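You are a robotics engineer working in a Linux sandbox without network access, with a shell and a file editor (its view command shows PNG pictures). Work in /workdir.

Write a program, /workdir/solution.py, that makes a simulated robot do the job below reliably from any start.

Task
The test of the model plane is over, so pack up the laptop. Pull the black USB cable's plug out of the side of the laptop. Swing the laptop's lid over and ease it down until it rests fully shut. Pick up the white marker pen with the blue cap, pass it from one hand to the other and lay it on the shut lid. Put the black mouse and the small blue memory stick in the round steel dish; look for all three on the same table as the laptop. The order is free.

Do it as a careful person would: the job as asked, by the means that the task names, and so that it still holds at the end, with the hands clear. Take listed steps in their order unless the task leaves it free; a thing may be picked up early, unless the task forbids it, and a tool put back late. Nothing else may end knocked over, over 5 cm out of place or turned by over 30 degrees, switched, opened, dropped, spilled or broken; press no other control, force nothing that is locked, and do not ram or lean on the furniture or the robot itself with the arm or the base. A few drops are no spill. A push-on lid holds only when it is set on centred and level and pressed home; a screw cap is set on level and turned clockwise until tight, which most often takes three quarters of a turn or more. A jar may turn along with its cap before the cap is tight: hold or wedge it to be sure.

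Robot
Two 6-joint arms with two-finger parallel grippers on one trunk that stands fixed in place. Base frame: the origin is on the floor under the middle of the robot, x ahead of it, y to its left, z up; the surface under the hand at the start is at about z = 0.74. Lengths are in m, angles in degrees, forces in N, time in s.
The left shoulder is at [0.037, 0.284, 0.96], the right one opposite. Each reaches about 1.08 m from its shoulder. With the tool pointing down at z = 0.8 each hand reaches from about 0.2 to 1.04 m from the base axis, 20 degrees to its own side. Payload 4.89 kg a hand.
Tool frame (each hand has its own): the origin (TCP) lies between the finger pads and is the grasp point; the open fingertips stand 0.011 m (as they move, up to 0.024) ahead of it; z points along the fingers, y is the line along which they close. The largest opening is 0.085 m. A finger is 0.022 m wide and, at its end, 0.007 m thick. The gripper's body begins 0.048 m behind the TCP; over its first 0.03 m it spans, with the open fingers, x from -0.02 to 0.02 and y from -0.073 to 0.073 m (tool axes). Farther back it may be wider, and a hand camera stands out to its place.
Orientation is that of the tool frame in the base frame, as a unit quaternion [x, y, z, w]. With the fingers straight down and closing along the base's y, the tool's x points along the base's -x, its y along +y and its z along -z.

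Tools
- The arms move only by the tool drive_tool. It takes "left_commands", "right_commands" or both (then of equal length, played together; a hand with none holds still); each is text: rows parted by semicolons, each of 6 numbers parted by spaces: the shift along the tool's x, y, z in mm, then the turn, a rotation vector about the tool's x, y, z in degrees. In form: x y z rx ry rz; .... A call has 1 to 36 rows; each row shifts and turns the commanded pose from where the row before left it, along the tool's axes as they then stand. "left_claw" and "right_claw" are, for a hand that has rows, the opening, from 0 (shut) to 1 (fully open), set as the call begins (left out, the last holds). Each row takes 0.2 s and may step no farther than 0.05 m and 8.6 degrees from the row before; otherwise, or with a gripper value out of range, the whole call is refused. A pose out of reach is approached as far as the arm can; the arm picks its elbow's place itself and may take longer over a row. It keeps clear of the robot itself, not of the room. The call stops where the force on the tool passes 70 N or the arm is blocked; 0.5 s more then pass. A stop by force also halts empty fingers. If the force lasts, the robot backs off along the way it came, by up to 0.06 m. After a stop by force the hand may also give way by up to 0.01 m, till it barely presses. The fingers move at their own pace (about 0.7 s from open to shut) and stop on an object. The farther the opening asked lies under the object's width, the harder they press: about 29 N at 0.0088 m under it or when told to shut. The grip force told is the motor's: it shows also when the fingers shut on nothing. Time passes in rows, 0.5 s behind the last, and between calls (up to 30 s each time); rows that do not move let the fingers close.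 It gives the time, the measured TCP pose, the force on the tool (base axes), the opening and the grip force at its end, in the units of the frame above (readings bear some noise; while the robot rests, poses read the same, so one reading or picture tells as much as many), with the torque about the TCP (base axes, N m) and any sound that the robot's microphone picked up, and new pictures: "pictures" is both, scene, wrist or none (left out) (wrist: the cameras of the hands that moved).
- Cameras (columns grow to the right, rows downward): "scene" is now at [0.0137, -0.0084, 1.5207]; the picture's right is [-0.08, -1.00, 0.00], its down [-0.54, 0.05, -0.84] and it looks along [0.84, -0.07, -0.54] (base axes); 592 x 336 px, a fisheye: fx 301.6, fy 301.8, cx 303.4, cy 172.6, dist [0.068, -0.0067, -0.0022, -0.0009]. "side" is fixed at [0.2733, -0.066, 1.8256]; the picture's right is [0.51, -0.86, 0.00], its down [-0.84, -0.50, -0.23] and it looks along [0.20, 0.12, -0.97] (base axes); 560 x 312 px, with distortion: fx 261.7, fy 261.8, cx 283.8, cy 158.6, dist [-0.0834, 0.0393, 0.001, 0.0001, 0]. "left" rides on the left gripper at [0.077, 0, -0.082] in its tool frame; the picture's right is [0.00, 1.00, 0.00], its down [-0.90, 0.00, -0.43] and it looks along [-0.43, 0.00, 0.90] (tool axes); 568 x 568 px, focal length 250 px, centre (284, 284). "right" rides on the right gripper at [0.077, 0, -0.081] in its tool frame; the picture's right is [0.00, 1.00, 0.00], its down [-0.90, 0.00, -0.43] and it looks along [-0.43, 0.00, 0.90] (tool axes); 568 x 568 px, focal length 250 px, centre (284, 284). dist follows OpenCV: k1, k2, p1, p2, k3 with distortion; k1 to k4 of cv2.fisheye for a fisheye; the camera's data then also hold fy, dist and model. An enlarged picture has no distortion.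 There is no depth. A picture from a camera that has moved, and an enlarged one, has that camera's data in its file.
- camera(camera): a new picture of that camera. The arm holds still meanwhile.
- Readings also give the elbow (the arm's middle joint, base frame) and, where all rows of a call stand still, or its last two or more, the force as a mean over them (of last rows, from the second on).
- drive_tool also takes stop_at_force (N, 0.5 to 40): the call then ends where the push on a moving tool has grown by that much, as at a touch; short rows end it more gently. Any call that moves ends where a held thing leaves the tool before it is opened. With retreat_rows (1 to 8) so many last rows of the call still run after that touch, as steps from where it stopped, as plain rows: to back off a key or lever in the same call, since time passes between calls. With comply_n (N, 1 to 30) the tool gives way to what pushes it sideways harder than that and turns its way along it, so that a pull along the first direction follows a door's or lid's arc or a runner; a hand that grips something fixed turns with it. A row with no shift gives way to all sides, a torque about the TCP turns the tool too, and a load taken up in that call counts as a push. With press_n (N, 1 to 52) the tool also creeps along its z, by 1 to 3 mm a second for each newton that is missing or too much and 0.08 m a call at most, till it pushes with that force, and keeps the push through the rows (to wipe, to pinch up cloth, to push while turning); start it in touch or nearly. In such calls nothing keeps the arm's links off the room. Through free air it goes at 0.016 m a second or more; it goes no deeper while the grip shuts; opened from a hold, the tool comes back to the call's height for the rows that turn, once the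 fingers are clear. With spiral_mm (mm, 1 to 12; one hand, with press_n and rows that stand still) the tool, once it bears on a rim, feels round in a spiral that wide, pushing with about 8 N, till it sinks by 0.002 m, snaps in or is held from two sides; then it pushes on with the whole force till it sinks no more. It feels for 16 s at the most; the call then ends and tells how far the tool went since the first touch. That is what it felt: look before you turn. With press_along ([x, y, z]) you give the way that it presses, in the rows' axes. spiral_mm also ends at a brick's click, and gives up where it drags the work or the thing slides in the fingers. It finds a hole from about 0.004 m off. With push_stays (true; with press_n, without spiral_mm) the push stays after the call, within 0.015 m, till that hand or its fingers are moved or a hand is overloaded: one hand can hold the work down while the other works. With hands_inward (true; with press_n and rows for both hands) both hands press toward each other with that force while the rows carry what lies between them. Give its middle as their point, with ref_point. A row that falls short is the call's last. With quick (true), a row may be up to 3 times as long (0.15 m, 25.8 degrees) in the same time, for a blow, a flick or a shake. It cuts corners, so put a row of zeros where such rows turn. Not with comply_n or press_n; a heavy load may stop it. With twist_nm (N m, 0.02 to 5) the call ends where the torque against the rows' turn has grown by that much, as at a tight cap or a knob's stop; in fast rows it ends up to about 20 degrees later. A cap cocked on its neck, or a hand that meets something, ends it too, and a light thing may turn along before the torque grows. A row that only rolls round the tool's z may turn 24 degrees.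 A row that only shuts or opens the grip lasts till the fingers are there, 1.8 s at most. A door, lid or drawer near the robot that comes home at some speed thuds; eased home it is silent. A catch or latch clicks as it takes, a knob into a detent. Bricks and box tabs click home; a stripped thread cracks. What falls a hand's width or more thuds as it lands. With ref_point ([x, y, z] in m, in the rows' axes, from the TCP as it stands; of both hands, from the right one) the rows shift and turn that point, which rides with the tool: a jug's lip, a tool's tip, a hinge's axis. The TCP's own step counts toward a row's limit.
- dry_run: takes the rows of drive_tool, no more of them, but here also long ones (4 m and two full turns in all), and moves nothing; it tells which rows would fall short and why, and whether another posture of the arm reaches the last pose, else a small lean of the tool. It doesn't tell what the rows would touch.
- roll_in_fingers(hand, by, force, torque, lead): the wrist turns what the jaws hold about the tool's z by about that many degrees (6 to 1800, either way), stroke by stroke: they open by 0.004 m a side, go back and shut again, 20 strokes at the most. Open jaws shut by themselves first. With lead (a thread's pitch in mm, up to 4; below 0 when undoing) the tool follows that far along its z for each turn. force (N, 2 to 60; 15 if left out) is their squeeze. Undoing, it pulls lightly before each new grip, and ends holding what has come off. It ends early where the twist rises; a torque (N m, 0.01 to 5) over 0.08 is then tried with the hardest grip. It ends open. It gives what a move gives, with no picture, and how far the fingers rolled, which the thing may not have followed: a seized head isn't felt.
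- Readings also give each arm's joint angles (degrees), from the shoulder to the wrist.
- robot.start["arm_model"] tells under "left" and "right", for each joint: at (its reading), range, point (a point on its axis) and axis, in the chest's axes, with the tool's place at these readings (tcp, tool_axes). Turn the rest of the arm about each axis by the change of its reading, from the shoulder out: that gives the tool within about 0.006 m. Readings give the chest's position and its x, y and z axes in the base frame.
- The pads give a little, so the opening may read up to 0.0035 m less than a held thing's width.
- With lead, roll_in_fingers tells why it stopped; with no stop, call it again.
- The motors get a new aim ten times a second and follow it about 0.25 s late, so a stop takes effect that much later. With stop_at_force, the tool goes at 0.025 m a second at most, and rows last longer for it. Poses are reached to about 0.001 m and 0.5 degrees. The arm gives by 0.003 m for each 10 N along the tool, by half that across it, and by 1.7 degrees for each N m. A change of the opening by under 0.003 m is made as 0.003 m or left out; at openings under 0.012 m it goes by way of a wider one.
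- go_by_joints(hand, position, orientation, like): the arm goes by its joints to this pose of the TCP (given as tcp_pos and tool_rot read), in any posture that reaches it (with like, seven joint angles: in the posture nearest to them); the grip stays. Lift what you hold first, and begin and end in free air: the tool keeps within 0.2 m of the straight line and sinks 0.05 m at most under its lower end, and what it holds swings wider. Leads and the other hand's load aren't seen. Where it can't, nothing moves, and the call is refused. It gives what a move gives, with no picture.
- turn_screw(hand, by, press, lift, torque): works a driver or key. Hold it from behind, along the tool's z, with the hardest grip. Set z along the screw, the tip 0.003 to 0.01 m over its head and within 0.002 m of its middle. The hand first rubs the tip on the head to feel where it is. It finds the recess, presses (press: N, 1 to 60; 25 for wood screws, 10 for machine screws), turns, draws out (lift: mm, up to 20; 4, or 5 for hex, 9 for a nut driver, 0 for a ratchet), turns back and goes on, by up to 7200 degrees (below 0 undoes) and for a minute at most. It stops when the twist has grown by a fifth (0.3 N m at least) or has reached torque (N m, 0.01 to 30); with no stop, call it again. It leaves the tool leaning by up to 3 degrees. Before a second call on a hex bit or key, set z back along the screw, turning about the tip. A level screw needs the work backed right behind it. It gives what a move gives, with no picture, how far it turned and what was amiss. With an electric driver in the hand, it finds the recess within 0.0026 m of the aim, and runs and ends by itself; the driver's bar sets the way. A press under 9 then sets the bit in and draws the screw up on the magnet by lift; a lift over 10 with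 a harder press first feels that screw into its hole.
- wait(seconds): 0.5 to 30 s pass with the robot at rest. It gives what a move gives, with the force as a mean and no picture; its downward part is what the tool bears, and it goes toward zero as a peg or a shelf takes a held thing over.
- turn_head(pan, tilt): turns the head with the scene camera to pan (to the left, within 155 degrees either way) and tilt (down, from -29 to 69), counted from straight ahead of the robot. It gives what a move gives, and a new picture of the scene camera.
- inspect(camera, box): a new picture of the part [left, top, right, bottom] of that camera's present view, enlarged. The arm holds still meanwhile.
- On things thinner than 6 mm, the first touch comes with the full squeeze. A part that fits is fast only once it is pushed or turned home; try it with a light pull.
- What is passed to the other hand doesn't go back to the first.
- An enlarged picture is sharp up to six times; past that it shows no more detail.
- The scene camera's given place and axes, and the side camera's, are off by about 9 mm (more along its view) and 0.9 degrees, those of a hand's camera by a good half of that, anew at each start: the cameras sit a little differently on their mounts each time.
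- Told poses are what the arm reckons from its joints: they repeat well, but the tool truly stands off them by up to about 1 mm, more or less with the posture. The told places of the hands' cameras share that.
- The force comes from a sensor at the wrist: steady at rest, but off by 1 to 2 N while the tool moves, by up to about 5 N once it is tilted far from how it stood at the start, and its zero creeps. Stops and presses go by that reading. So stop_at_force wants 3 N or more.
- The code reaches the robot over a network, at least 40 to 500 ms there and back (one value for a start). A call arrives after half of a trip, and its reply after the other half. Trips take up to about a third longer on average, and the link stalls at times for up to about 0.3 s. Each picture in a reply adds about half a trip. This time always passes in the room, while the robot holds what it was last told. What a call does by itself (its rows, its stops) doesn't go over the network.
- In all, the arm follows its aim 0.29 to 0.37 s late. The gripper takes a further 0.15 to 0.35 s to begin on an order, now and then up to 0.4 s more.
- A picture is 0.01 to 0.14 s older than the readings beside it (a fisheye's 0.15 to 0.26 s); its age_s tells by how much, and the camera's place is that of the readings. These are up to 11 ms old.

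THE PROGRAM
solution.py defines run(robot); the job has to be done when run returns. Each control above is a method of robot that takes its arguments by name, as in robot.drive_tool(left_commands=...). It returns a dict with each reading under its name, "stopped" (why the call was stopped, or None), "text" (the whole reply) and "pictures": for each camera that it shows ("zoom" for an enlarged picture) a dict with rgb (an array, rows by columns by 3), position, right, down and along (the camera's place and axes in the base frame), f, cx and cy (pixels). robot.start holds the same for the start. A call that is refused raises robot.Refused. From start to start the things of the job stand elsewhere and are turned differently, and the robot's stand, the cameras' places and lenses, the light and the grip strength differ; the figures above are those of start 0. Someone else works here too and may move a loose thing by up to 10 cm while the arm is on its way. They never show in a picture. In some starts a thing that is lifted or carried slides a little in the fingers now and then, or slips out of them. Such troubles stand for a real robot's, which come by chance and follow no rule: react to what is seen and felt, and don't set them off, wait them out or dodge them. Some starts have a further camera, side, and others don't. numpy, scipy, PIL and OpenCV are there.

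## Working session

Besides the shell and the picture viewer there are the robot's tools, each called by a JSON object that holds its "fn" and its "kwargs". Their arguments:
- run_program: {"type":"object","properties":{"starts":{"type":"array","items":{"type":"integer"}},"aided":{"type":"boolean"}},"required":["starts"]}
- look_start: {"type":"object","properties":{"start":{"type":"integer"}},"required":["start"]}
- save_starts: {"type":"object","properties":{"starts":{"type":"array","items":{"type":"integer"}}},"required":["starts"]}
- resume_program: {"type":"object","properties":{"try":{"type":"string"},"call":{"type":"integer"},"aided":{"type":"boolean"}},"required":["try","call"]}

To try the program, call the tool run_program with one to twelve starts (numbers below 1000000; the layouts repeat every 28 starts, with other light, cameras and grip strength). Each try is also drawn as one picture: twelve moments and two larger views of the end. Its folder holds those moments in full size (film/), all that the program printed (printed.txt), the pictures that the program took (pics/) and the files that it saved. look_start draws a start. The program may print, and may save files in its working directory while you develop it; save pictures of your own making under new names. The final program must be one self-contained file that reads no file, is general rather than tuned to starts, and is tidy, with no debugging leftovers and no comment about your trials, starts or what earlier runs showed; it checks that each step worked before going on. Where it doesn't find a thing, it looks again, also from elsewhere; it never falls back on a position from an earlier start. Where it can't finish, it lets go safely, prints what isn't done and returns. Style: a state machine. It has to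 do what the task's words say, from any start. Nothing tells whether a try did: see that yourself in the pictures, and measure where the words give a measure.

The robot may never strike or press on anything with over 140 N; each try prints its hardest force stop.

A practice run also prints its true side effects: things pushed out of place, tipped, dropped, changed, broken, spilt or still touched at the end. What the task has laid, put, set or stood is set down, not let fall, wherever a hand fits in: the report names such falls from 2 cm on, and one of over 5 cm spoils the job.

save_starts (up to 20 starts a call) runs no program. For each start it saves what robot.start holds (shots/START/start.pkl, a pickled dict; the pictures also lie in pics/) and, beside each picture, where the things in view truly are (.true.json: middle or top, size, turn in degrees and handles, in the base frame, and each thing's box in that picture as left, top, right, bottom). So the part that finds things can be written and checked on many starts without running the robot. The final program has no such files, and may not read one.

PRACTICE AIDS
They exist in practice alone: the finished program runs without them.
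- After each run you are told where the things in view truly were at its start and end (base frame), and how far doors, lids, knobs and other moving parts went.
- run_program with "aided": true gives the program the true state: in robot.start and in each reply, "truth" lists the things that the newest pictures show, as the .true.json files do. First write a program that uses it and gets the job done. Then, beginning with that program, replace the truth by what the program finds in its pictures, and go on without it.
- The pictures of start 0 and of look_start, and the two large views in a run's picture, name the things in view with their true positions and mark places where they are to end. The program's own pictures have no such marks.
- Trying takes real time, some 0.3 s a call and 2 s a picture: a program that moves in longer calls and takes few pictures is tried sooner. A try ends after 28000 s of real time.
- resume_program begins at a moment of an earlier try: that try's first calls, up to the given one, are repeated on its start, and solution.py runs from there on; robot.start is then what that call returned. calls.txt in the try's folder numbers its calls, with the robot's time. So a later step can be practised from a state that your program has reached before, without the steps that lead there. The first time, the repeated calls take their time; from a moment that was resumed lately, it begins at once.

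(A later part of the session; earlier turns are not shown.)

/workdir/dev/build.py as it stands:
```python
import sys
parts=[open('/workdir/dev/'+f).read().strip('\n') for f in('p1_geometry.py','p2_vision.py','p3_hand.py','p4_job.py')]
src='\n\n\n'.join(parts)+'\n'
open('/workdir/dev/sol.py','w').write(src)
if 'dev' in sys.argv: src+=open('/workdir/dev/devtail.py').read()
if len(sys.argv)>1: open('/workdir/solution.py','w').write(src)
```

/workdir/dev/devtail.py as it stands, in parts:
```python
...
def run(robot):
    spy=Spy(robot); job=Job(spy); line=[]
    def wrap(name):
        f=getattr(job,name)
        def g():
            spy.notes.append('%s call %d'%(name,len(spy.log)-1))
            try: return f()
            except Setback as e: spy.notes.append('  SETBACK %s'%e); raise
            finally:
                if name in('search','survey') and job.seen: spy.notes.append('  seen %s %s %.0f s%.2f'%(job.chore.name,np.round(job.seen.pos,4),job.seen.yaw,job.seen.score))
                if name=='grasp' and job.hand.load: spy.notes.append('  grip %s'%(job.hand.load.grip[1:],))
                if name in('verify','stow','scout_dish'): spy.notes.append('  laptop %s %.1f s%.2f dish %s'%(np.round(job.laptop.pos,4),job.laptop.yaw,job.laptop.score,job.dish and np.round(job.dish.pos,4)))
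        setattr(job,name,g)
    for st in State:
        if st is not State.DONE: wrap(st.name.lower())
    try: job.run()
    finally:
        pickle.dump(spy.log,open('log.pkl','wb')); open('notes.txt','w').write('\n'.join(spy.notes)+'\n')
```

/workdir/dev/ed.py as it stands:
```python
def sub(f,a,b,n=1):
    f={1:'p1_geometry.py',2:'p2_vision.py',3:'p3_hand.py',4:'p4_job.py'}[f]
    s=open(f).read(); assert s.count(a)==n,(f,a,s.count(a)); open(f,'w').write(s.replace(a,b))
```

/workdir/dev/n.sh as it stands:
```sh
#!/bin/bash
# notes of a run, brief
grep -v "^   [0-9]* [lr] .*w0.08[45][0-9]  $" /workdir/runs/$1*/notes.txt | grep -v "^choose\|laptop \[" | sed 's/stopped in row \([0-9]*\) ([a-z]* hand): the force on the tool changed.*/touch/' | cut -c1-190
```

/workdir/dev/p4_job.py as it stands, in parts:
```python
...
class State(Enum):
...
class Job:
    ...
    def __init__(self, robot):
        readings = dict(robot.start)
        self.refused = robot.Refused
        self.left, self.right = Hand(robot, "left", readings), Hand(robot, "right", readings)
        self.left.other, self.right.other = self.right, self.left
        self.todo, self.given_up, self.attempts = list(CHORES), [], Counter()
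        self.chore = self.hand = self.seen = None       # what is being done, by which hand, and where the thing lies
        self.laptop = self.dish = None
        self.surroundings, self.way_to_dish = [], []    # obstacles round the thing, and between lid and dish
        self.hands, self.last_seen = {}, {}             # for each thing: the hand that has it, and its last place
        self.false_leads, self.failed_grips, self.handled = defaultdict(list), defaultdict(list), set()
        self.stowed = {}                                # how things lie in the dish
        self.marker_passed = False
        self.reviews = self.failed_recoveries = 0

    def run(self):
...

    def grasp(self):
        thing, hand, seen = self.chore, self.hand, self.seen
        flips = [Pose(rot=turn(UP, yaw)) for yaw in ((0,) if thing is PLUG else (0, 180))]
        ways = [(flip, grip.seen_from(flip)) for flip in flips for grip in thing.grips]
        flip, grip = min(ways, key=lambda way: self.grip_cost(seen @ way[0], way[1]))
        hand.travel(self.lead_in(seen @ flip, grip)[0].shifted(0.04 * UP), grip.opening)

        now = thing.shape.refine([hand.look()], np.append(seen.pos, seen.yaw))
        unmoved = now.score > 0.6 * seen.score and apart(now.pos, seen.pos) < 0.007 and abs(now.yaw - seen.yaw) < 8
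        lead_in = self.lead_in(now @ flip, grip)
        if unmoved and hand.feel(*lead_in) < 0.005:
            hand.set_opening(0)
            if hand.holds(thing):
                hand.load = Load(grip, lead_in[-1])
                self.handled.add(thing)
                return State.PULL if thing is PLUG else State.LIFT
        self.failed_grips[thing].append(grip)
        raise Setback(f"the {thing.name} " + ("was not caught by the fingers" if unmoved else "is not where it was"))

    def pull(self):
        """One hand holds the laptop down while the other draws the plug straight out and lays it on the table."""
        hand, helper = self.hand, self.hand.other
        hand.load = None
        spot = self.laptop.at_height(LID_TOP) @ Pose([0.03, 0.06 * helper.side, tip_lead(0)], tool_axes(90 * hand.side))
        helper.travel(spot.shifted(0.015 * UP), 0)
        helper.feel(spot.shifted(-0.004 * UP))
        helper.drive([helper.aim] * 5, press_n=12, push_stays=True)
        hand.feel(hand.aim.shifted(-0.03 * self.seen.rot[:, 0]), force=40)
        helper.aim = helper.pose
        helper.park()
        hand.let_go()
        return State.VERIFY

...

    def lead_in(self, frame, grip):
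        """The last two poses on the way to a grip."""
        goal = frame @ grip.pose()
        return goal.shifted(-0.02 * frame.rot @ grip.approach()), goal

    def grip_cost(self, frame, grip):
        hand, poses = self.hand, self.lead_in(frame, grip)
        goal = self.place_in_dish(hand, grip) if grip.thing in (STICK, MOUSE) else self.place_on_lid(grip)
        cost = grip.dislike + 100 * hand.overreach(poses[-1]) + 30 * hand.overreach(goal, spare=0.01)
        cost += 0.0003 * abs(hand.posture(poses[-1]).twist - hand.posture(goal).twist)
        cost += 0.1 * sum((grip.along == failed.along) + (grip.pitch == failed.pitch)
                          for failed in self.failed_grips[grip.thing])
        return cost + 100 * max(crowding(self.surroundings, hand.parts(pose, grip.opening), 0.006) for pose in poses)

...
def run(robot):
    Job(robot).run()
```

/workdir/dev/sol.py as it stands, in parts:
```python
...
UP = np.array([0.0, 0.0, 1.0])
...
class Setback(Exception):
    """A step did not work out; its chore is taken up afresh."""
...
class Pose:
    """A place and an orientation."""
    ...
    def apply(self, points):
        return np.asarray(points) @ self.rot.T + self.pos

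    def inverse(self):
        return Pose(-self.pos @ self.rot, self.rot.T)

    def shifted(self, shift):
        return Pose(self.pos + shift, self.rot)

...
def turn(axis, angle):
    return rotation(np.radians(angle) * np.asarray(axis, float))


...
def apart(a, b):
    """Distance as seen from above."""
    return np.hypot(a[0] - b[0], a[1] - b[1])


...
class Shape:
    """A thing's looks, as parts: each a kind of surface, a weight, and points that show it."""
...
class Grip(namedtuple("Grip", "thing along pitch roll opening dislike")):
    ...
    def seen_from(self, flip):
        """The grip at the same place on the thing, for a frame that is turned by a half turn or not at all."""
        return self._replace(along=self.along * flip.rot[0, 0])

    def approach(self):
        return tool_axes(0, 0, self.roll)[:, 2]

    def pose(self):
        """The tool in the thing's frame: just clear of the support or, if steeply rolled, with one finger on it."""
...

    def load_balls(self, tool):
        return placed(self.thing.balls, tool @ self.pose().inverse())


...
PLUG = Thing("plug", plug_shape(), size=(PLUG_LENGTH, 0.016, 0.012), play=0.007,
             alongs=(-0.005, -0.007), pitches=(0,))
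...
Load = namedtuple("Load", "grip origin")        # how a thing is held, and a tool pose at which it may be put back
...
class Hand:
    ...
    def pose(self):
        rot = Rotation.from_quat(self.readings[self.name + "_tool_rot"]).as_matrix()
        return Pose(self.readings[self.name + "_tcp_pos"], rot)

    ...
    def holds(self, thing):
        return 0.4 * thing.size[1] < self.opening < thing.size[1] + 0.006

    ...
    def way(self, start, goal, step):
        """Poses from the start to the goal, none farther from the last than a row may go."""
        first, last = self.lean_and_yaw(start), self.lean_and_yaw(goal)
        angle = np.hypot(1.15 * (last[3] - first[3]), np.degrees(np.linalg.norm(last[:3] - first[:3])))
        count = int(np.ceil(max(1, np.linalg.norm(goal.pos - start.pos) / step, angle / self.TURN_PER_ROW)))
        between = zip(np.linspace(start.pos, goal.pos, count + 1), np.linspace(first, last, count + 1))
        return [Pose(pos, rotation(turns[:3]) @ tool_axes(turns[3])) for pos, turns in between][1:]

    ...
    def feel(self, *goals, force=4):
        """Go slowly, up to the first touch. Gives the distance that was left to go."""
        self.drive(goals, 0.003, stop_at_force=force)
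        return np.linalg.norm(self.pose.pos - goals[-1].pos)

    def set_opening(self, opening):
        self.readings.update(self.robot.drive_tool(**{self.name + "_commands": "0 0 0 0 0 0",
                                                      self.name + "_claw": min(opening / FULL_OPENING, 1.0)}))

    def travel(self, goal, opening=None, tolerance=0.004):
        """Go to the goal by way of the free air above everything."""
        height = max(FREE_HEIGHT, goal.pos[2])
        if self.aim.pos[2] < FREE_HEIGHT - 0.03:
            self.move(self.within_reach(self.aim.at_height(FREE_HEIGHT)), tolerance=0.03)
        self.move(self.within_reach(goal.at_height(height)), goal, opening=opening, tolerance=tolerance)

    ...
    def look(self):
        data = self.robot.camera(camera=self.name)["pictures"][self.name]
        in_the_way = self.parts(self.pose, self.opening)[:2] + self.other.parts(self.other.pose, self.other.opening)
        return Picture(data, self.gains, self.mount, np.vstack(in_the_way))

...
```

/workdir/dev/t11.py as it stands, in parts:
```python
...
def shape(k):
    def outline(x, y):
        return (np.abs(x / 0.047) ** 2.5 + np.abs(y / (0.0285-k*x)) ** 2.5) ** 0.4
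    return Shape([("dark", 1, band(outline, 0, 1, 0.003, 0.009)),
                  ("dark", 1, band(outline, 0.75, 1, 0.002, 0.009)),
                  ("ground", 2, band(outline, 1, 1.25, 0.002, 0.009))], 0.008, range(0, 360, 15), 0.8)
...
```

{"fn": "run_program", "kwargs": {"starts": [176,195,205,204,169,171,172]}}

```text
start 176: the program ran to its end; ended at 413 s after 207 calls; force stops 0; side effects: none; picture: runs/014_start176/film.png
truly, at the start (base frame, m): large data plug middle [0.613, -0.067, 0.748], turned 0.0 degrees; laptop lid middle [0.687, 0.103, 0.859], turned to 108.0 degrees (shut 0.0, open 130.0); marker pen middle [0.61, 0.307, 0.749], turned -10.0 degrees; laptop middle [0.545, 0.103, 0.747], turned 90.0 degrees; wireless mouse middle [0.486, -0.191, 0.758], turned 69.0 degrees; dish top [1.037, -0.05, 0.754], turned 171.0 degrees; usb stick middle [0.45, -0.29, 0.744], turned 90.0 degrees; steel parts dish middle [1.037, -0.05, 0.761], turned 171.0 degrees; small data plug middle [0.662, -0.229, 0.754], turned -159.0 degrees; right mouse button middle [0.504, -0.172, 0.764], slid to -0.0 (shut 0.0, open 0.001); mouse wheel middle [0.496, -0.166, 0.761], turned to -0.0 degrees (shut 0.0, open 360.0); servo power cable middle [0.571, -0.172, 0.746]; usb data cable middle [0.595, -0.166, 0.746]; left mouse button middle [0.485, -0.165, 0.764], slid to -0.0 (shut 0.0, open 0.001); cross servo horn middle [0.62, -0.208, 0.742], turned 112.0 degrees; cross servo horn middle [0.649, -0.182, 0.742], turned 130.0 degrees
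truly, at the end (base frame, m): large data plug middle [0.614, -0.095, 0.746], turned -5.0 degrees; laptop lid middle [0.545, 0.104, 0.76], turned to -0.0 degrees (shut 0.0, open 130.0); marker pen middle [0.554, 0.107, 0.772], turned 0.0 degrees; laptop middle [0.545, 0.104, 0.747], turned 90.0 degrees; wireless mouse middle [1.039, -0.067, 0.772], turned 38.0 degrees; dish top [1.037, -0.05, 0.754], turned 171.0 degrees; usb stick middle [1.012, -0.024, 0.758], turned 37.0 degrees; steel parts dish middle [1.037, -0.05, 0.761], turned 171.0 degrees; soldering station plug middle [0.472, 0.4, 0.818], turned 90.0 degrees; hot glue gun cord middle [0.544, 0.634, 0.748]; short flat screwdriver middle [0.462, -0.441, 0.747], turned 98.0 degrees; long cross-head screwdriver middle [0.449, -0.433, 0.748], turned 98.0 degrees; short cross-head screwdriver middle [0.472, -0.435, 0.747], turned 98.0 degrees; narrow flat screwdriver middle [0.482, -0.426, 0.748], turned 98.0 degrees; wide flat screwdriver middle [0.494, -0.424, 0.748], turned 98.0 degrees; left aileron middle [0.557, -0.415, 0.768], turned to -0.0 degrees (shut 0.0, open 30.0)
truly, parts that move: laptop lid turns from 0 (shut) to 130 (open) degrees: 108 at the start, -0 to 108 on the way, -0 at the end; right mouse button slides from 0 (shut) to 1 (open) mm: -0 at the start, -0 to -0 on the way, -0 at the end; mouse wheel turns from 0 (shut) to 360 (open) degrees: -0 at the start, -0 to -0 on the way, -0 at the end; left mouse button slides from 0 (shut) to 1 (open) mm: -0 at the start, -0 to -0 on the way, -0 at the end; fn key slides from 0 (shut) to 1 (open) mm: -0 at the start, -0 to -0 on the way, -0 at the end; menu key slides from 0 (shut) to 1 (open) mm: -0 at the start, -0 to -0 on the way, -0 at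 the end; ctrl key slides from 0 (shut) to 1 (open) mm: -0 at the start, -0 to -0 on the way, -0 at the end; alt key slides from 0 (shut) to 1 (open) mm: -0 at the start, -0 to -0 on the way, -0 at the end
The laptop is packed up.

start 195: the program ran to its end; ended at 471 s after 237 calls; force stops 0; side effects: none; picture: runs/014_start195/film.png
truly, at the start (base frame, m): large data plug middle [0.613, -0.117, 0.748], turned 0.0 degrees; laptop lid middle [0.687, 0.053, 0.859], turned to 108.0 degrees (shut 0.0, open 130.0); marker pen middle [0.546, 0.253, 0.749], turned -11.0 degrees; laptop middle [0.545, 0.053, 0.747], turned 90.0 degrees; wireless mouse middle [0.486, -0.241, 0.758], turned 69.0 degrees; dish top [1.048, -0.101, 0.754], turned -168.0 degrees; usb stick middle [0.45, -0.34, 0.744], turned 90.0 degrees; steel parts dish middle [1.048, -0.101, 0.761], turned -168.0 degrees; right mouse button middle [0.504, -0.222, 0.764], slid to -0.0 (shut 0.0, open 0.001); left mouse button middle [0.485, -0.215, 0.764], slid to -0.0 (shut 0.0, open 0.001); small data plug middle [0.662, -0.279, 0.754], turned -159.0 degrees; servo power cable middle [0.571, -0.222, 0.746]; usb data cable middle [0.595, -0.216, 0.746]; cross servo horn middle [0.62, -0.258, 0.742], turned 112.0 degrees; soldering station plug middle [0.472, 0.35, 0.818], turned 90.0 degrees; white jumper wire middle [0.597, -0.2, 0.741]
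truly, at the end (base frame, m): large data plug middle [0.615, -0.145, 0.746], turned -5.0 degrees; laptop lid middle [0.545, 0.053, 0.76], turned to -0.0 degrees (shut 0.0, open 130.0); marker pen middle [0.543, 0.048, 0.772], turned 0.0 degrees; laptop middle [0.545, 0.053, 0.747], turned 90.0 degrees; wireless mouse middle [1.052, -0.12, 0.772], turned 35.0 degrees; dish top [1.048, -0.101, 0.754], turned -168.0 degrees; usb stick middle [1.025, -0.074, 0.758], turned 34.0 degrees; steel parts dish middle [1.048, -0.101, 0.761], turned -168.0 degrees; short flat screwdriver middle [0.462, -0.491, 0.747], turned 98.0 degrees; long cross-head screwdriver middle [0.449, -0.483, 0.748], turned 98.0 degrees; soldering station plug middle [0.472, 0.35, 0.818], turned 90.0 degrees; short cross-head screwdriver middle [0.472, -0.485, 0.747], turned 98.0 degrees; narrow flat screwdriver middle [0.482, -0.476, 0.748], turned 98.0 degrees; hot glue gun cord middle [0.544, 0.584, 0.748]; wide flat screwdriver middle [0.494, -0.474, 0.748], turned 98.0 degrees; left aileron middle [0.557, -0.465, 0.768], turned to -0.0 degrees (shut 0.0, open 30.0)
truly, parts that move: laptop lid turns from 0 (shut) to 130 (open) degrees: 108 at the start, -0 to 108 on the way, -0 at the end; right mouse button slides from 0 (shut) to 1 (open) mm: -0 at the start, -0 to -0 on the way, -0 at the end; left mouse button slides from 0 (shut) to 1 (open) mm: -0 at the start, -0 to -0 on the way, -0 at the end; left aileron turns from 0 (shut) to 30 (open) degrees: -0 at the start, -0 to -0 on the way, -0 at the end; screwdriver case lid turns from 0 (shut) to 180 (open) degrees: 180 at the start, 180 to 180 on the way, 180 at the end; multimeter dial turns from -60 (shut) to 60 (open) degrees: -60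 at the start, -60 to -60 on the way, -60 at the end; seven key slides from 0 (shut) to 1 (open) mm: -0 at the start, -0 to -0 on the way, -0 at the end; eight key slides from 0 (shut) to 1 (open) mm: -0 at the start, -0 to -0 on the way, -0 at the end
LIFT: the marker slipped out of the left hand
The laptop is packed up.

start 205: the program ran to its end; ended at 419 s after 207 calls; force stops 0; side effects: none; picture: runs/014_start205/film.png
truly, at the start (base frame, m): large data plug middle [0.613, -0.067, 0.748], turned 0.0 degrees; laptop lid middle [0.687, 0.103, 0.859], turned to 108.0 degrees (shut 0.0, open 130.0); marker pen middle [0.533, 0.31, 0.749], turned 178.0 degrees; laptop middle [0.545, 0.103, 0.747], turned 90.0 degrees; wireless mouse middle [0.486, -0.191, 0.758], turned 69.0 degrees; dish top [1.022, -0.052, 0.754], turned -87.0 degrees; usb stick middle [0.45, -0.29, 0.744], turned 90.0 degrees; steel parts dish middle [1.022, -0.052, 0.761], turned -87.0 degrees; right mouse button middle [0.504, -0.172, 0.764], slid to -0.0 (shut 0.0, open 0.001); soldering station plug middle [0.472, 0.4, 0.818], turned 90.0 degrees; left mouse button middle [0.485, -0.165, 0.764], slid to -0.0 (shut 0.0, open 0.001); servo power cable middle [0.571, -0.172, 0.746]; usb data cable middle [0.595, -0.166, 0.746]; small data plug middle [0.662, -0.229, 0.754], turned -159.0 degrees; cross servo horn middle [0.62, -0.208, 0.742], turned 112.0 degrees; white jumper wire middle [0.597, -0.15, 0.741]
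truly, at the end (base frame, m): large data plug middle [0.613, -0.096, 0.746], turned -5.0 degrees; laptop lid middle [0.545, 0.104, 0.76], turned to -0.0 degrees (shut 0.0, open 130.0); marker pen middle [0.549, 0.092, 0.77], turned -179.0 degrees; laptop middle [0.545, 0.104, 0.747], turned 90.0 degrees; wireless mouse middle [1.008, -0.042, 0.772], turned 38.0 degrees; dish top [1.022, -0.052, 0.754], turned -87.0 degrees; usb stick middle [1.04, -0.084, 0.758], turned 37.0 degrees; steel parts dish middle [1.022, -0.052, 0.761], turned -87.0 degrees; hot glue gun plug middle [0.472, 0.65, 0.818], turned 90.0 degrees; soldering station plug middle [0.472, 0.4, 0.818], turned 90.0 degrees; hot glue gun cord middle [0.544, 0.634, 0.748]; short flat screwdriver middle [0.462, -0.441, 0.747], turned 98.0 degrees; long cross-head screwdriver middle [0.449, -0.433, 0.748], turned 98.0 degrees; short cross-head screwdriver middle [0.472, -0.435, 0.747], turned 98.0 degrees; narrow flat screwdriver middle [0.482, -0.426, 0.748], turned 98.0 degrees; wide flat screwdriver middle [0.494, -0.424, 0.748], turned 98.0 degrees
truly, parts that move: laptop lid turns from 0 (shut) to 130 (open) degrees: 108 at the start, -0 to 108 on the way, -0 at the end; right mouse button slides from 0 (shut) to 1 (open) mm: -0 at the start, -0 to -0 on the way, -0 at the end; left mouse button slides from 0 (shut) to 1 (open) mm: -0 at the start, -0 to -0 on the way, -0 at the end; left aileron turns from 0 (shut) to 30 (open) degrees: -0 at the start, -0 to -0 on the way, -0 at the end; screwdriver case lid turns from 0 (shut) to 180 (open) degrees: 180 at the start, 180 to 180 on the way, 180 at the end; seven key slides from 0 (shut) to 1 (open) mm: -0 at the start, -0 to -0 on the way,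 -0 at the end; eight key slides from 0 (shut) to 1 (open) mm: -0 at the start, -0 to -0 on the way, -0 at the end; six key slides from 0 (shut) to 1 (open) mm: -0 at the start, -0 to -0 on the way, -0 at the end
The laptop is packed up.

start 204: the program ran to its end; ended at 466 s after 235 calls; force stops 0; side effects: none; picture: runs/014_start204/film.png
truly, at the start (base frame, m): large data plug middle [0.613, -0.067, 0.748], turned 0.0 degrees; laptop lid middle [0.687, 0.103, 0.859], turned to 108.0 degrees (shut 0.0, open 130.0); marker pen middle [0.61, 0.307, 0.749], turned -10.0 degrees; laptop middle [0.545, 0.103, 0.747], turned 90.0 degrees; wireless mouse middle [0.486, -0.191, 0.758], turned 69.0 degrees; dish top [1.037, -0.05, 0.754], turned 171.0 degrees; usb stick middle [0.45, -0.29, 0.744], turned 90.0 degrees; steel parts dish middle [1.037, -0.05, 0.761], turned 171.0 degrees; soldering station plug middle [0.472, 0.4, 0.818], turned 90.0 degrees; ctrl key middle [0.535, 0.235, 0.756], slid to -0.0 (shut 0.0, open 0.001); fn key middle [0.535, 0.215, 0.756], slid to -0.0 (shut 0.0, open 0.001); shift key middle [0.556, 0.225, 0.756], slid to -0.0 (shut 0.0, open 0.001); menu key middle [0.535, 0.196, 0.756], slid to -0.0 (shut 0.0, open 0.001); caps key middle [0.575, 0.23, 0.756], slid to -0.0 (shut 0.0, open 0.001); letter z key middle [0.556, 0.194, 0.756], slid to -0.0 (shut 0.0, open 0.001); alt key middle [0.535, 0.177, 0.756], slid to -0.0 (shut 0.0, open 0.001)
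truly, at the end (base frame, m): large data plug middle [0.615, -0.095, 0.746], turned -5.0 degrees; laptop lid middle [0.545, 0.103, 0.76], turned to -0.0 degrees (shut 0.0, open 130.0); marker pen middle [0.543, 0.107, 0.772], turned 0.0 degrees; laptop middle [0.545, 0.103, 0.747], turned 90.0 degrees; wireless mouse middle [1.043, -0.07, 0.772], turned 37.0 degrees; dish top [1.037, -0.052, 0.754], turned 171.0 degrees; usb stick middle [1.013, -0.027, 0.758], turned 37.0 degrees; steel parts dish middle [1.037, -0.052, 0.761], turned 171.0 degrees; hot glue gun plug middle [0.472, 0.65, 0.818], turned 90.0 degrees; soldering station plug middle [0.472, 0.4, 0.818], turned 90.0 degrees; hot glue gun cord middle [0.544, 0.634, 0.748]; short flat screwdriver middle [0.462, -0.441, 0.747], turned 98.0 degrees; long cross-head screwdriver middle [0.449, -0.433, 0.748], turned 98.0 degrees; short cross-head screwdriver middle [0.472, -0.435, 0.747], turned 98.0 degrees; narrow flat screwdriver middle [0.482, -0.426, 0.748], turned 98.0 degrees; wide flat screwdriver middle [0.494, -0.424, 0.748], turned 98.0 degrees
truly, parts that move: laptop lid turns from 0 (shut) to 130 (open) degrees: 108 at the start, -0 to 108 on the way, -0 at the end; ctrl key slides from 0 (shut) to 1 (open) mm: -0 at the start, -0 to -0 on the way, -0 at the end; fn key slides from 0 (shut) to 1 (open) mm: -0 at the start, -0 to -0 on the way, -0 at the end; shift key slides from 0 (shut) to 1 (open) mm: -0 at the start, -0 to -0 on the way, -0 at the end; menu key slides from 0 (shut) to 1 (open) mm: -0 at the start, -0 to -0 on the way, -0 at the end; caps key slides from 0 (shut) to 1 (open) mm: -0 at the start, -0 to -0 on the way, -0 at the end; letter z key slides from 0 (shut) to 1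 (open) mm: -0 at the start, -0 to -0 on the way, -0 at the end; alt key slides from 0 (shut) to 1 (open) mm: -0 at the start, -0 to -0 on the way, -0 at the end
GRASP: the memory stick was not caught by the fingers
The laptop is packed up.

start 169: the program ran to its end; ended at 478 s after 236 calls; force stops 0; side effects: none; picture: runs/014_start169/film.png
truly, at the start (base frame, m): large data plug middle [0.513, -0.067, 0.748], turned 0.0 degrees; laptop lid middle [0.587, 0.103, 0.859], turned to 108.0 degrees (shut 0.0, open 130.0); marker pen middle [0.354, 0.308, 0.749], turned -161.0 degrees; laptop middle [0.445, 0.103, 0.747], turned 90.0 degrees; wireless mouse middle [0.386, -0.191, 0.758], turned 69.0 degrees; dish top [0.926, -0.055, 0.754], turned -170.0 degrees; usb stick middle [0.35, -0.29, 0.744], turned 90.0 degrees; steel parts dish middle [0.926, -0.055, 0.761], turned -170.0 degrees; soldering station middle [0.535, 0.4, 0.786], turned 90.0 degrees; soldering station plug middle [0.372, 0.4, 0.818], turned 90.0 degrees; esc key middle [0.513, 0.237, 0.756], slid to -0.0 (shut 0.0, open 0.001); purple nine volt battery middle [0.65, 0.275, 0.764], turned 100.0 degrees; tab key middle [0.494, 0.233, 0.756], slid to -0.0 (shut 0.0, open 0.001); one key middle [0.513, 0.218, 0.756], slid to -0.0 (shut 0.0, open 0.001); caps key middle [0.475, 0.23, 0.756], slid to -0.0 (shut 0.0, open 0.001); letter q key middle [0.494, 0.209, 0.756], slid to -0.0 (shut 0.0, open 0.001)
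truly, at the end (base frame, m): large data plug middle [0.517, -0.095, 0.746], turned -6.0 degrees; laptop lid middle [0.445, 0.103, 0.76], turned to -0.0 degrees (shut 0.0, open 130.0); marker pen middle [0.45, 0.104, 0.77], turned 180.0 degrees; laptop middle [0.445, 0.103, 0.747], turned 90.0 degrees; wireless mouse middle [0.916, -0.044, 0.772], turned -141.0 degrees; dish top [0.926, -0.055, 0.754], turned -170.0 degrees; usb stick middle [0.946, -0.085, 0.758], turned -142.0 degrees; steel parts dish middle [0.926, -0.055, 0.761], turned -170.0 degrees; hot glue gun plug middle [0.372, 0.65, 0.818], turned 90.0 degrees; soldering station plug middle [0.372, 0.4, 0.818], turned 90.0 degrees; rudder middle [0.665, -0.541, 0.834], turned to 0.0 degrees (shut 0.0, open 30.0); soldering iron middle [0.565, 0.52, 0.785], turned -180.0 degrees; hot glue gun cord middle [0.444, 0.634, 0.748]; left elevator middle [0.583, -0.571, 0.76], turned to -0.0 degrees (shut 0.0, open 30.0); soldering iron stand middle [0.54, 0.52, 0.77], turned 90.0 degrees; left aileron middle [0.457, -0.415, 0.768], turned to -0.0 degrees (shut 0.0, open 30.0)
truly, parts that move: laptop lid turns from 0 (shut) to 130 (open) degrees: 108 at the start, -0 to 108 on the way, -0 at the end; esc key slides from 0 (shut) to 1 (open) mm: -0 at the start, -0 to -0 on the way, -0 at the end; tab key slides from 0 (shut) to 1 (open) mm: -0 at the start, -0 to -0 on the way, -0 at the end; one key slides from 0 (shut) to 1 (open) mm: -0 at the start, -0 to -0 on the way, -0 at the end; caps key slides from 0 (shut) to 1 (open) mm: -0 at the start, -0 to -0 on the way, -0 at the end; letter q key slides from 0 (shut) to 1 (open) mm: -0 at the start, -0 to -0 on the way, -0 at the end; rudder turns from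 0 (shut) to 30 (open) degrees: 0 at the start, 0 to 0 on the way, 0 at the end; left elevator turns from 0 (shut) to 30 (open) degrees: -0 at the start, -0 to -0 on the way, -0 at the end
GRASP: the memory stick was not caught by the fingers
The laptop is packed up.

start 171: the program ran to its end; ended at 473 s after 225 calls; force stops 0; side effects: none; picture: runs/014_start171/film.png
truly, at the start (base frame, m): large data plug middle [0.547, -0.062, 0.748], turned -9.0 degrees; laptop lid middle [0.647, 0.094, 0.859], turned to 108.1 degrees (shut 0.0, open 130.0); marker pen middle [0.462, 0.323, 0.749], turned 7.0 degrees; laptop middle [0.507, 0.117, 0.747], turned 81.0 degrees; wireless mouse middle [0.486, -0.191, 0.758], turned 69.0 degrees; dish top [0.96, -0.065, 0.754], turned 90.0 degrees; usb stick middle [0.45, -0.29, 0.744], turned 90.0 degrees; steel parts dish middle [0.96, -0.065, 0.761], turned 90.0 degrees; soldering station plug middle [0.472, 0.4, 0.818], turned 90.0 degrees; fn key middle [0.515, 0.228, 0.756], slid to -0.0 (shut 0.0, open 0.001); menu key middle [0.512, 0.21, 0.756], slid to -0.0 (shut 0.0, open 0.001); ctrl key middle [0.518, 0.249, 0.756], slid to -0.0 (shut 0.0, open 0.001); shift key middle [0.538, 0.235, 0.756], slid to -0.0 (shut 0.0, open 0.001); letter z key middle [0.532, 0.204, 0.756], slid to -0.0 (shut 0.0, open 0.001); alt key middle [0.509, 0.191, 0.756], slid to -0.0 (shut 0.0, open 0.001); letter a key middle [0.553, 0.211, 0.756], slid to -0.0 (shut 0.0, open 0.001)
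truly, at the end (base frame, m): large data plug middle [0.543, -0.089, 0.744], turned -7.0 degrees; laptop lid middle [0.507, 0.117, 0.76], turned to -0.0 degrees (shut 0.0, open 130.0); marker pen middle [0.507, 0.117, 0.772], turned -11.0 degrees; laptop middle [0.507, 0.117, 0.747], turned 81.0 degrees; wireless mouse middle [0.943, -0.054, 0.772], turned 38.0 degrees; dish top [0.96, -0.065, 0.754], turned 90.0 degrees; usb stick middle [0.976, -0.097, 0.758], turned 39.0 degrees; steel parts dish middle [0.96, -0.065, 0.761], turned 90.0 degrees; soldering station plug middle [0.472, 0.4, 0.818], turned 90.0 degrees; hot glue gun cord middle [0.544, 0.634, 0.748]; short flat screwdriver middle [0.462, -0.441, 0.747], turned 98.0 degrees; long cross-head screwdriver middle [0.449, -0.433, 0.748], turned 98.0 degrees; short cross-head screwdriver middle [0.472, -0.435, 0.747], turned 98.0 degrees; narrow flat screwdriver middle [0.482, -0.426, 0.748], turned 98.0 degrees; wide flat screwdriver middle [0.494, -0.424, 0.748], turned 98.0 degrees; left aileron middle [0.557, -0.415, 0.768], turned to -0.0 degrees (shut 0.0, open 30.0)
truly, parts that move: laptop lid turns from 0 (shut) to 130 (open) degrees: 108.1 at the start, -0 to 108.1 on the way, -0 at the end; fn key slides from 0 (shut) to 1 (open) mm: -0 at the start, -0 to -0 on the way, -0 at the end; menu key slides from 0 (shut) to 1 (open) mm: -0 at the start, -0 to -0 on the way, -0 at the end; ctrl key slides from 0 (shut) to 1 (open) mm: -0 at the start, -0 to -0 on the way, -0 at the end; shift key slides from 0 (shut) to 1 (open) mm: -0 at the start, -0 to -0 on the way, -0 at the end; letter z key slides from 0 (shut) to 1 (open) mm: -0 at the start, -0 to -0 on the way, -0 at the end; alt key slides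 from 0 (shut) to 1 (open) mm: -0 at the start, -0 to -0 on the way, -0 at the end; letter a key slides from 0 (shut) to 1 (open) mm: -0 at the start, -0 to -0 on the way, -0 at the end
The laptop is packed up.

start 172: the program ran to its end; ended at 429 s after 210 calls; force stops 0; side effects: none; picture: runs/014_start172/film.png
truly, at the start (base frame, m): large data plug middle [0.563, -0.017, 0.748], turned 0.0 degrees; laptop lid middle [0.637, 0.153, 0.859], turned to 108.0 degrees (shut 0.0, open 130.0); marker pen middle [0.496, 0.359, 0.749], turned -173.0 degrees; laptop middle [0.495, 0.153, 0.747], turned 90.0 degrees; wireless mouse middle [0.436, -0.141, 0.758], turned 69.0 degrees; dish top [0.967, -0.018, 0.754], turned 174.0 degrees; usb stick middle [0.4, -0.24, 0.744], turned 90.0 degrees; steel parts dish middle [0.967, -0.018, 0.761], turned 174.0 degrees; right mouse button middle [0.454, -0.122, 0.764], slid to -0.0 (shut 0.0, open 0.001); mouse wheel middle [0.446, -0.116, 0.761], turned to -0.0 degrees (shut 0.0, open 360.0); left mouse button middle [0.435, -0.115, 0.764], slid to -0.0 (shut 0.0, open 0.001); usb data cable middle [0.545, -0.116, 0.746]; servo power cable middle [0.521, -0.122, 0.746]; small data plug middle [0.612, -0.179, 0.754], turned -159.0 degrees; servo power plug middle [0.602, -0.078, 0.748], turned -93.0 degrees; white jumper wire middle [0.547, -0.1, 0.741]
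truly, at the end (base frame, m): large data plug middle [0.564, -0.045, 0.746], turned -5.0 degrees; laptop lid middle [0.495, 0.153, 0.76], turned to -0.0 degrees (shut 0.0, open 130.0); marker pen middle [0.501, 0.149, 0.77], turned -179.0 degrees; laptop middle [0.495, 0.153, 0.747], turned 90.0 degrees; wireless mouse middle [0.952, -0.009, 0.772], turned 40.0 degrees; dish top [0.967, -0.018, 0.754], turned 174.0 degrees; usb stick middle [0.987, -0.053, 0.758], turned -140.0 degrees; steel parts dish middle [0.967, -0.018, 0.761], turned 174.0 degrees; soldering station plug middle [0.422, 0.45, 0.818], turned 90.0 degrees; soldering station middle [0.585, 0.45, 0.786], turned 90.0 degrees; soldering iron middle [0.615, 0.57, 0.785], turned -180.0 degrees; hot glue gun cord middle [0.494, 0.684, 0.748]; soldering station cord middle [0.469, 0.445, 0.752]; soldering iron stand middle [0.59, 0.57, 0.77], turned 90.0 degrees; rudder middle [0.715, -0.491, 0.834], turned to 0.0 degrees (shut 0.0, open 30.0); left elevator middle [0.633, -0.521, 0.76], turned to -0.0 degrees (shut 0.0, open 30.0)
truly, parts that move: laptop lid turns from 0 (shut) to 130 (open) degrees: 108 at the start, -0 to 108 on the way, -0 at the end; right mouse button slides from 0 (shut) to 1 (open) mm: -0 at the start, -0 to -0 on the way, -0 at the end; mouse wheel turns from 0 (shut) to 360 (open) degrees: -0 at the start, -0 to -0 on the way, -0 at the end; left mouse button slides from 0 (shut) to 1 (open) mm: -0 at the start, -0 to -0 on the way, -0 at the end; letter q key slides from 0 (shut) to 1 (open) mm: -0 at the start, -0 to -0 on the way, -0 at the end; tab key slides from 0 (shut) to 1 (open) mm: -0 at the start, -0 to -0 on the way, -0 at the end; caps key slides from 0 (shut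) to 1 (open) mm: -0 at the start, -0 to -0 on the way, -0 at the end; letter a key slides from 0 (shut) to 1 (open) mm: -0 at the start, -0 to -0 on the way, -0 at the end
The laptop is packed up.
```

```bash
cd /workdir/dev && for r in 204 169; do ./n.sh 014_start$r | sed -n '/seen memory/,/^lift/p' | head -26; echo; done; ./n.sh 014_start195 | sed -n '/seen marker/,/^verify/p' | head -60
```

```text
  seen memory stick [ 0.4527 -0.288   0.7625] 90 s0.86
survey call 15
  seen memory stick [ 0.4505 -0.2904  0.74  ] 89 s0.91
scout_dish call 35
grasp call 57
   58 r t105 p[0.4505, -0.297, 0.8282] F[0.0, -0.1, 0.9] w0.0320  
   60 r t110 p[0.4504, -0.2983, 0.7683] F[0.0, -0.6, 0.1] w0.0320 G 
   61 r t112 p[0.4504, -0.2984, 0.7682] F[0.3, -0.3, -0.1] w0.0000  
  SETBACK the memory stick was not caught by the fingers
recover call 61
   62 r t113 p[0.4504, -0.2984, 0.7683] F[-0.2, -0.6, 0.2] w0.0099  
   63 r t115 p[0.4498, -0.3129, 0.8161] F[-1.0, -0.3, -0.4] w0.0099  
   64 r t117 p[0.4496, -0.3132, 0.96] F[-0.9, 0.1, -0.3] w0.0099  
search call 65
  seen memory stick [ 0.4922 -0.2843  0.7625] 67 s0.84
survey call 67
  seen memory stick [ 0.4984 -0.2838  0.74  ] 68 s0.91
grasp call 85
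   86 r t153 p[0.4957, -0.2897, 0.8281] F[-1.7, -1.9, 1.0] w0.0324  
   88 r t158 p[0.4957, -0.2906, 0.7682] F[-1.7, -1.6, 1.2] w0.0324 G 
   89 r t160 p[0.4957, -0.2906, 0.7682] F[-1.7, -1.5, 1.3] w0.0179  
  grip (np.float64(-0.0), -35, 0, 0.032, 0.0)
lift call 89

  seen memory stick [ 0.3594 -0.2885  0.74  ] 90 s0.91
survey call 15
  seen memory stick [ 0.3519 -0.2906  0.74  ] 90 s0.93
scout_dish call 35
grasp call 57
   58 r t105 p[0.3519, -0.2845, 0.8273] F[-0.5, 0.1, 0.3] w0.0319  
   60 r t110 p[0.3522, -0.2832, 0.7676] F[-0.6, 0.6, 0.4] w0.0319 G 
   61 r t112 p[0.3522, -0.2832, 0.7676] F[-0.5, 0.2, 0.5] w0.0000  
  SETBACK the memory stick was not caught by the fingers
recover call 61
   62 r t113 p[0.3522, -0.2832, 0.7677] F[-0.4, 0.1, 0.5] w0.0100  
   63 r t115 p[0.3515, -0.2683, 0.8157] F[-0.7, 0.1, -0.5] w0.0100  
   64 r t117 p[0.3523, -0.2679, 0.9599] F[-0.6, 0.1, -0.2] w0.0100  
search call 65
  seen memory stick [ 0.3188 -0.328   0.74  ] 94 s0.92
survey call 67
  seen memory stick [ 0.3185 -0.3283  0.74  ] 95 s0.93
grasp call 85
   86 r t159 p[0.3169, -0.3131, 0.828] F[-0.1, 0.3, -0.1] w0.0316  
   88 r t164 p[0.3176, -0.3121, 0.768] F[-0.2, -0.3, 0.4] w0.0316 G 
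   89 r t166 p[0.3176, -0.3121, 0.768] F[-0.3, -0.4, -0.1] w0.0180  
  grip (np.float64(0.008), -35, 0, 0.032, 0.032)
lift call 89

  seen marker [0.546 0.248 0.74 ] 349 s0.94
survey call 151
  seen marker [0.5462 0.2529 0.74  ] 349 s0.94
grasp call 171
   172 l t337 p[0.5287, 0.2405, 0.8276] F[-0.9, 1.7, 0.7] w0.0281  
   174 l t343 p[0.5308, 0.2488, 0.7709] F[-0.9, 0.7, 0.8] w0.0276 G touch
   175 l t344 p[0.5308, 0.2487, 0.771] F[-1.4, 1.4, 0.5] w0.0168  
  grip (np.float64(-0.012), 15, 22, 0.0278, 0.332)
lift call 175
   176 l t346 p[0.5308, 0.2486, 0.7829] F[-1.0, 0.9, -0.3] w0.0000  stopped in row 3 (left hand): the held thing left the tool; the commanded pose is now the measured one
  SETBACK the marker slipped out of the left hand
recover call 176
   177 l t347 p[0.5307, 0.2486, 0.7829] F[-0.6, 0.9, -0.5] w0.0000  
   178 l t348 p[0.5307, 0.2486, 0.7829] F[-0.8, 0.8, -0.2] w0.0101  
   179 l t350 p[0.5221, 0.2408, 0.8315] F[-0.9, 1.0, 0.6] w0.0101  
   180 l t352 p[0.5219, 0.2407, 0.9597] F[-1.0, 1.0, -0.4] w0.0101  
search call 181
  seen marker [0.5452 0.2552 0.74  ] 353 s0.93
survey call 183
  seen marker [0.5453 0.2554 0.74  ] 353 s0.94
grasp call 201
   202 l t392 p[0.5813, 0.2396, 0.828] F[-0.3, 0.5, 1.1] w0.0283  
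   204 l t398 p[0.5821, 0.2433, 0.7697] F[-0.8, 0.6, 0.9] w0.0281 G touch
   205 l t399 p[0.5821, 0.2433, 0.7696] F[-1.0, 0.9, 0.5] w0.0180  
  grip (np.float64(0.04), 15, 16, 0.0278, 0.28)
lift call 205
   206 l t401 p[0.582, 0.2434, 0.7814] F[-0.7, 0.7, 0.2] w0.0180  
   207 l t404 p[0.58, 0.037, 0.8106] F[-0.9, 1.2, -0.2] w0.0175  
hand_over call 207
   208 l t406 p[0.5813, 0.061, 0.8228] F[1.4, -3.4, 0.0] w0.0175  
   211 r t413 p[0.5239, 0.0114, 0.8384] F[-0.2, 0.0, 1.0] w0.0401  
   212 r t416 p[0.5243, 0.0326, 0.8173] F[-0.7, 0.3, 1.1] w0.0401 G 
   213 r t417 p[0.5242, 0.0333, 0.8175] F[-0.1, 3.1, 2.1] w0.0163  
   214 l t418 p[0.5814, 0.061, 0.8212] F[1.9, -3.4, 0.0] w0.0264  
   215 l t420 p[0.5683, 0.0953, 0.8558] F[1.8, -3.1, -0.3] w0.0264  
   216 l t421 p[0.5685, 0.0956, 0.9594] F[1.6, -3.0, -0.4] w0.0264  
lay call 217
   218 r t427 p[0.5252, 0.0459, 0.8128] F[0.1, -0.3, 0.1] w0.0163  
   219 r t430 p[0.526, 0.0467, 0.7878] F[-0.2, 0.4, 1.1] w0.0163 G touch
   220 r t432 p[0.5249, 0.0468, 0.7879] F[0.2, 0.2, -0.3] w0.0264  
   221 r t433 p[0.5257, 0.0468, 0.8378] F[0.3, 0.5, -0.1] w0.0264  
verify call 221
```

```bash
cd /workdir/dev && cp p4_job.py /tmp/p4_before_two_looks.py && python3 - <<'E'
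from ed import sub
s=open('p4_job.py').read()
a=s.index('    def grasp(self):'); b=s.index('    def pull(self):')
s=s[:a]+'''    def grasp(self):
        """Close in on the thing in two stages, each after a look that shows it unmoved, and shut the fingers on it."""
        thing, hand, seen = self.chore, self.hand, self.seen
        flips = [Pose(rot=turn(UP, yaw)) for yaw in ((0,) if thing is PLUG else (0, 180))]
        ways = [(flip, grip.seen_from(flip)) for flip in flips for grip in thing.grips]
        flip, grip = min(ways, key=lambda way: self.grip_cost(seen @ way[0], way[1]))
        self.tried_grips[thing].append(grip)
        hand.travel(grip.lead_in(seen @ flip)[0].shifted(0.04 * UP), grip.opening)
        for stage in range(2):
            now = thing.shape.refine([hand.look()], np.append(seen.pos, seen.yaw))
            if now.score < 0.6 * seen.score or apart(now.pos, seen.pos) > 0.007 or abs(now.yaw - seen.yaw) > 8:
                raise Setback(f"the {thing.name} no longer lies where it was")
            if hand.feel(grip.lead_in(now @ flip)[stage]) > 0.005:
                raise Setback(f"the fingers were held up on their way to the {thing.name}")
        hand.set_opening(0)
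        if not hand.holds(thing):
            raise Setback(f"the fingers did not get hold of the {thing.name}")
        hand.load = Load(grip, hand.aim)
        self.handled.add(thing)
        return State.PULL if thing is PLUG else State.LIFT

'''+s[b:]
a=s.index('    def lead_in(self, frame, grip):'); b=s.index('    def grip_cost(self, frame, grip):')
s=s[:a]+s[b:]
s=s.replace('failed_grips','tried_grips')
open('p4_job.py','w').write(s)
sub(4,"hand, poses = self.hand, self.lead_in(frame, grip)","hand, poses = self.hand, grip.lead_in(frame)")
sub(4,'''        cost += 0.1 * sum((grip.along == failed.along) + (grip.pitch == failed.pitch)
                          for failed in self.tried_grips[grip.thing])
''','''        cost += 0.1 * sum((grip.along == tried.along) + (grip.pitch == tried.pitch)
                          for tried in self.tried_grips[grip.thing])
''')
sub(3,'''    def load_balls(self, tool):
''','''    def lead_in(self, frame):
        """The last two poses on the way to the thing in this frame: just above its top, and round it."""
        goal = frame @ self.pose()
        return goal.shifted(-max(self.thing.size[2] + 0.006, 0.02) * frame.rot @ self.approach()), goal

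    def load_balls(self, tool):
''')
E
python3 - <<'E'
s=open('/workdir/dev/devtail.py').read()
s=s.replace("    try: job.run()\n","""    import sys
    orf=Shape.refine
    def refine(sh,pics,place,*a):
        r=orf(sh,pics,place,*a)
        if sys._getframe(1).f_code.co_name=='grasp':
            spy.notes.append('  close look %s d%s yaw%.1f s%.2f/%.2f'%(job.chore.name,np.round(1000*job.seen.inverse().apply(r.pos)[:2],1),r.yaw-job.seen.yaw,r.score,job.seen.score))
        return r
    Shape.refine=refine
    try: job.run()
""")
open('/workdir/dev/devtail.py','w').write(s)
E
python3 build.py dev && awk 'length>120' sol.py | wc -l; grep -n "tried_grips\|lead_in" sol.py
```

```text
0
577:    def lead_in(self, frame):
811:        self.false_leads, self.tried_grips, self.handled = defaultdict(list), defaultdict(list), set()
940:            self.tried_grips[thing].clear()
950:        self.tried_grips[thing].append(grip)
951:        hand.travel(grip.lead_in(seen @ flip)[0].shifted(0.04 * UP), grip.opening)
956:            if hand.feel(grip.lead_in(now @ flip)[stage]) > 0.005:
1158:        hand, poses = self.hand, grip.lead_in(frame)
1163:                          for tried in self.tried_grips[grip.thing])
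```

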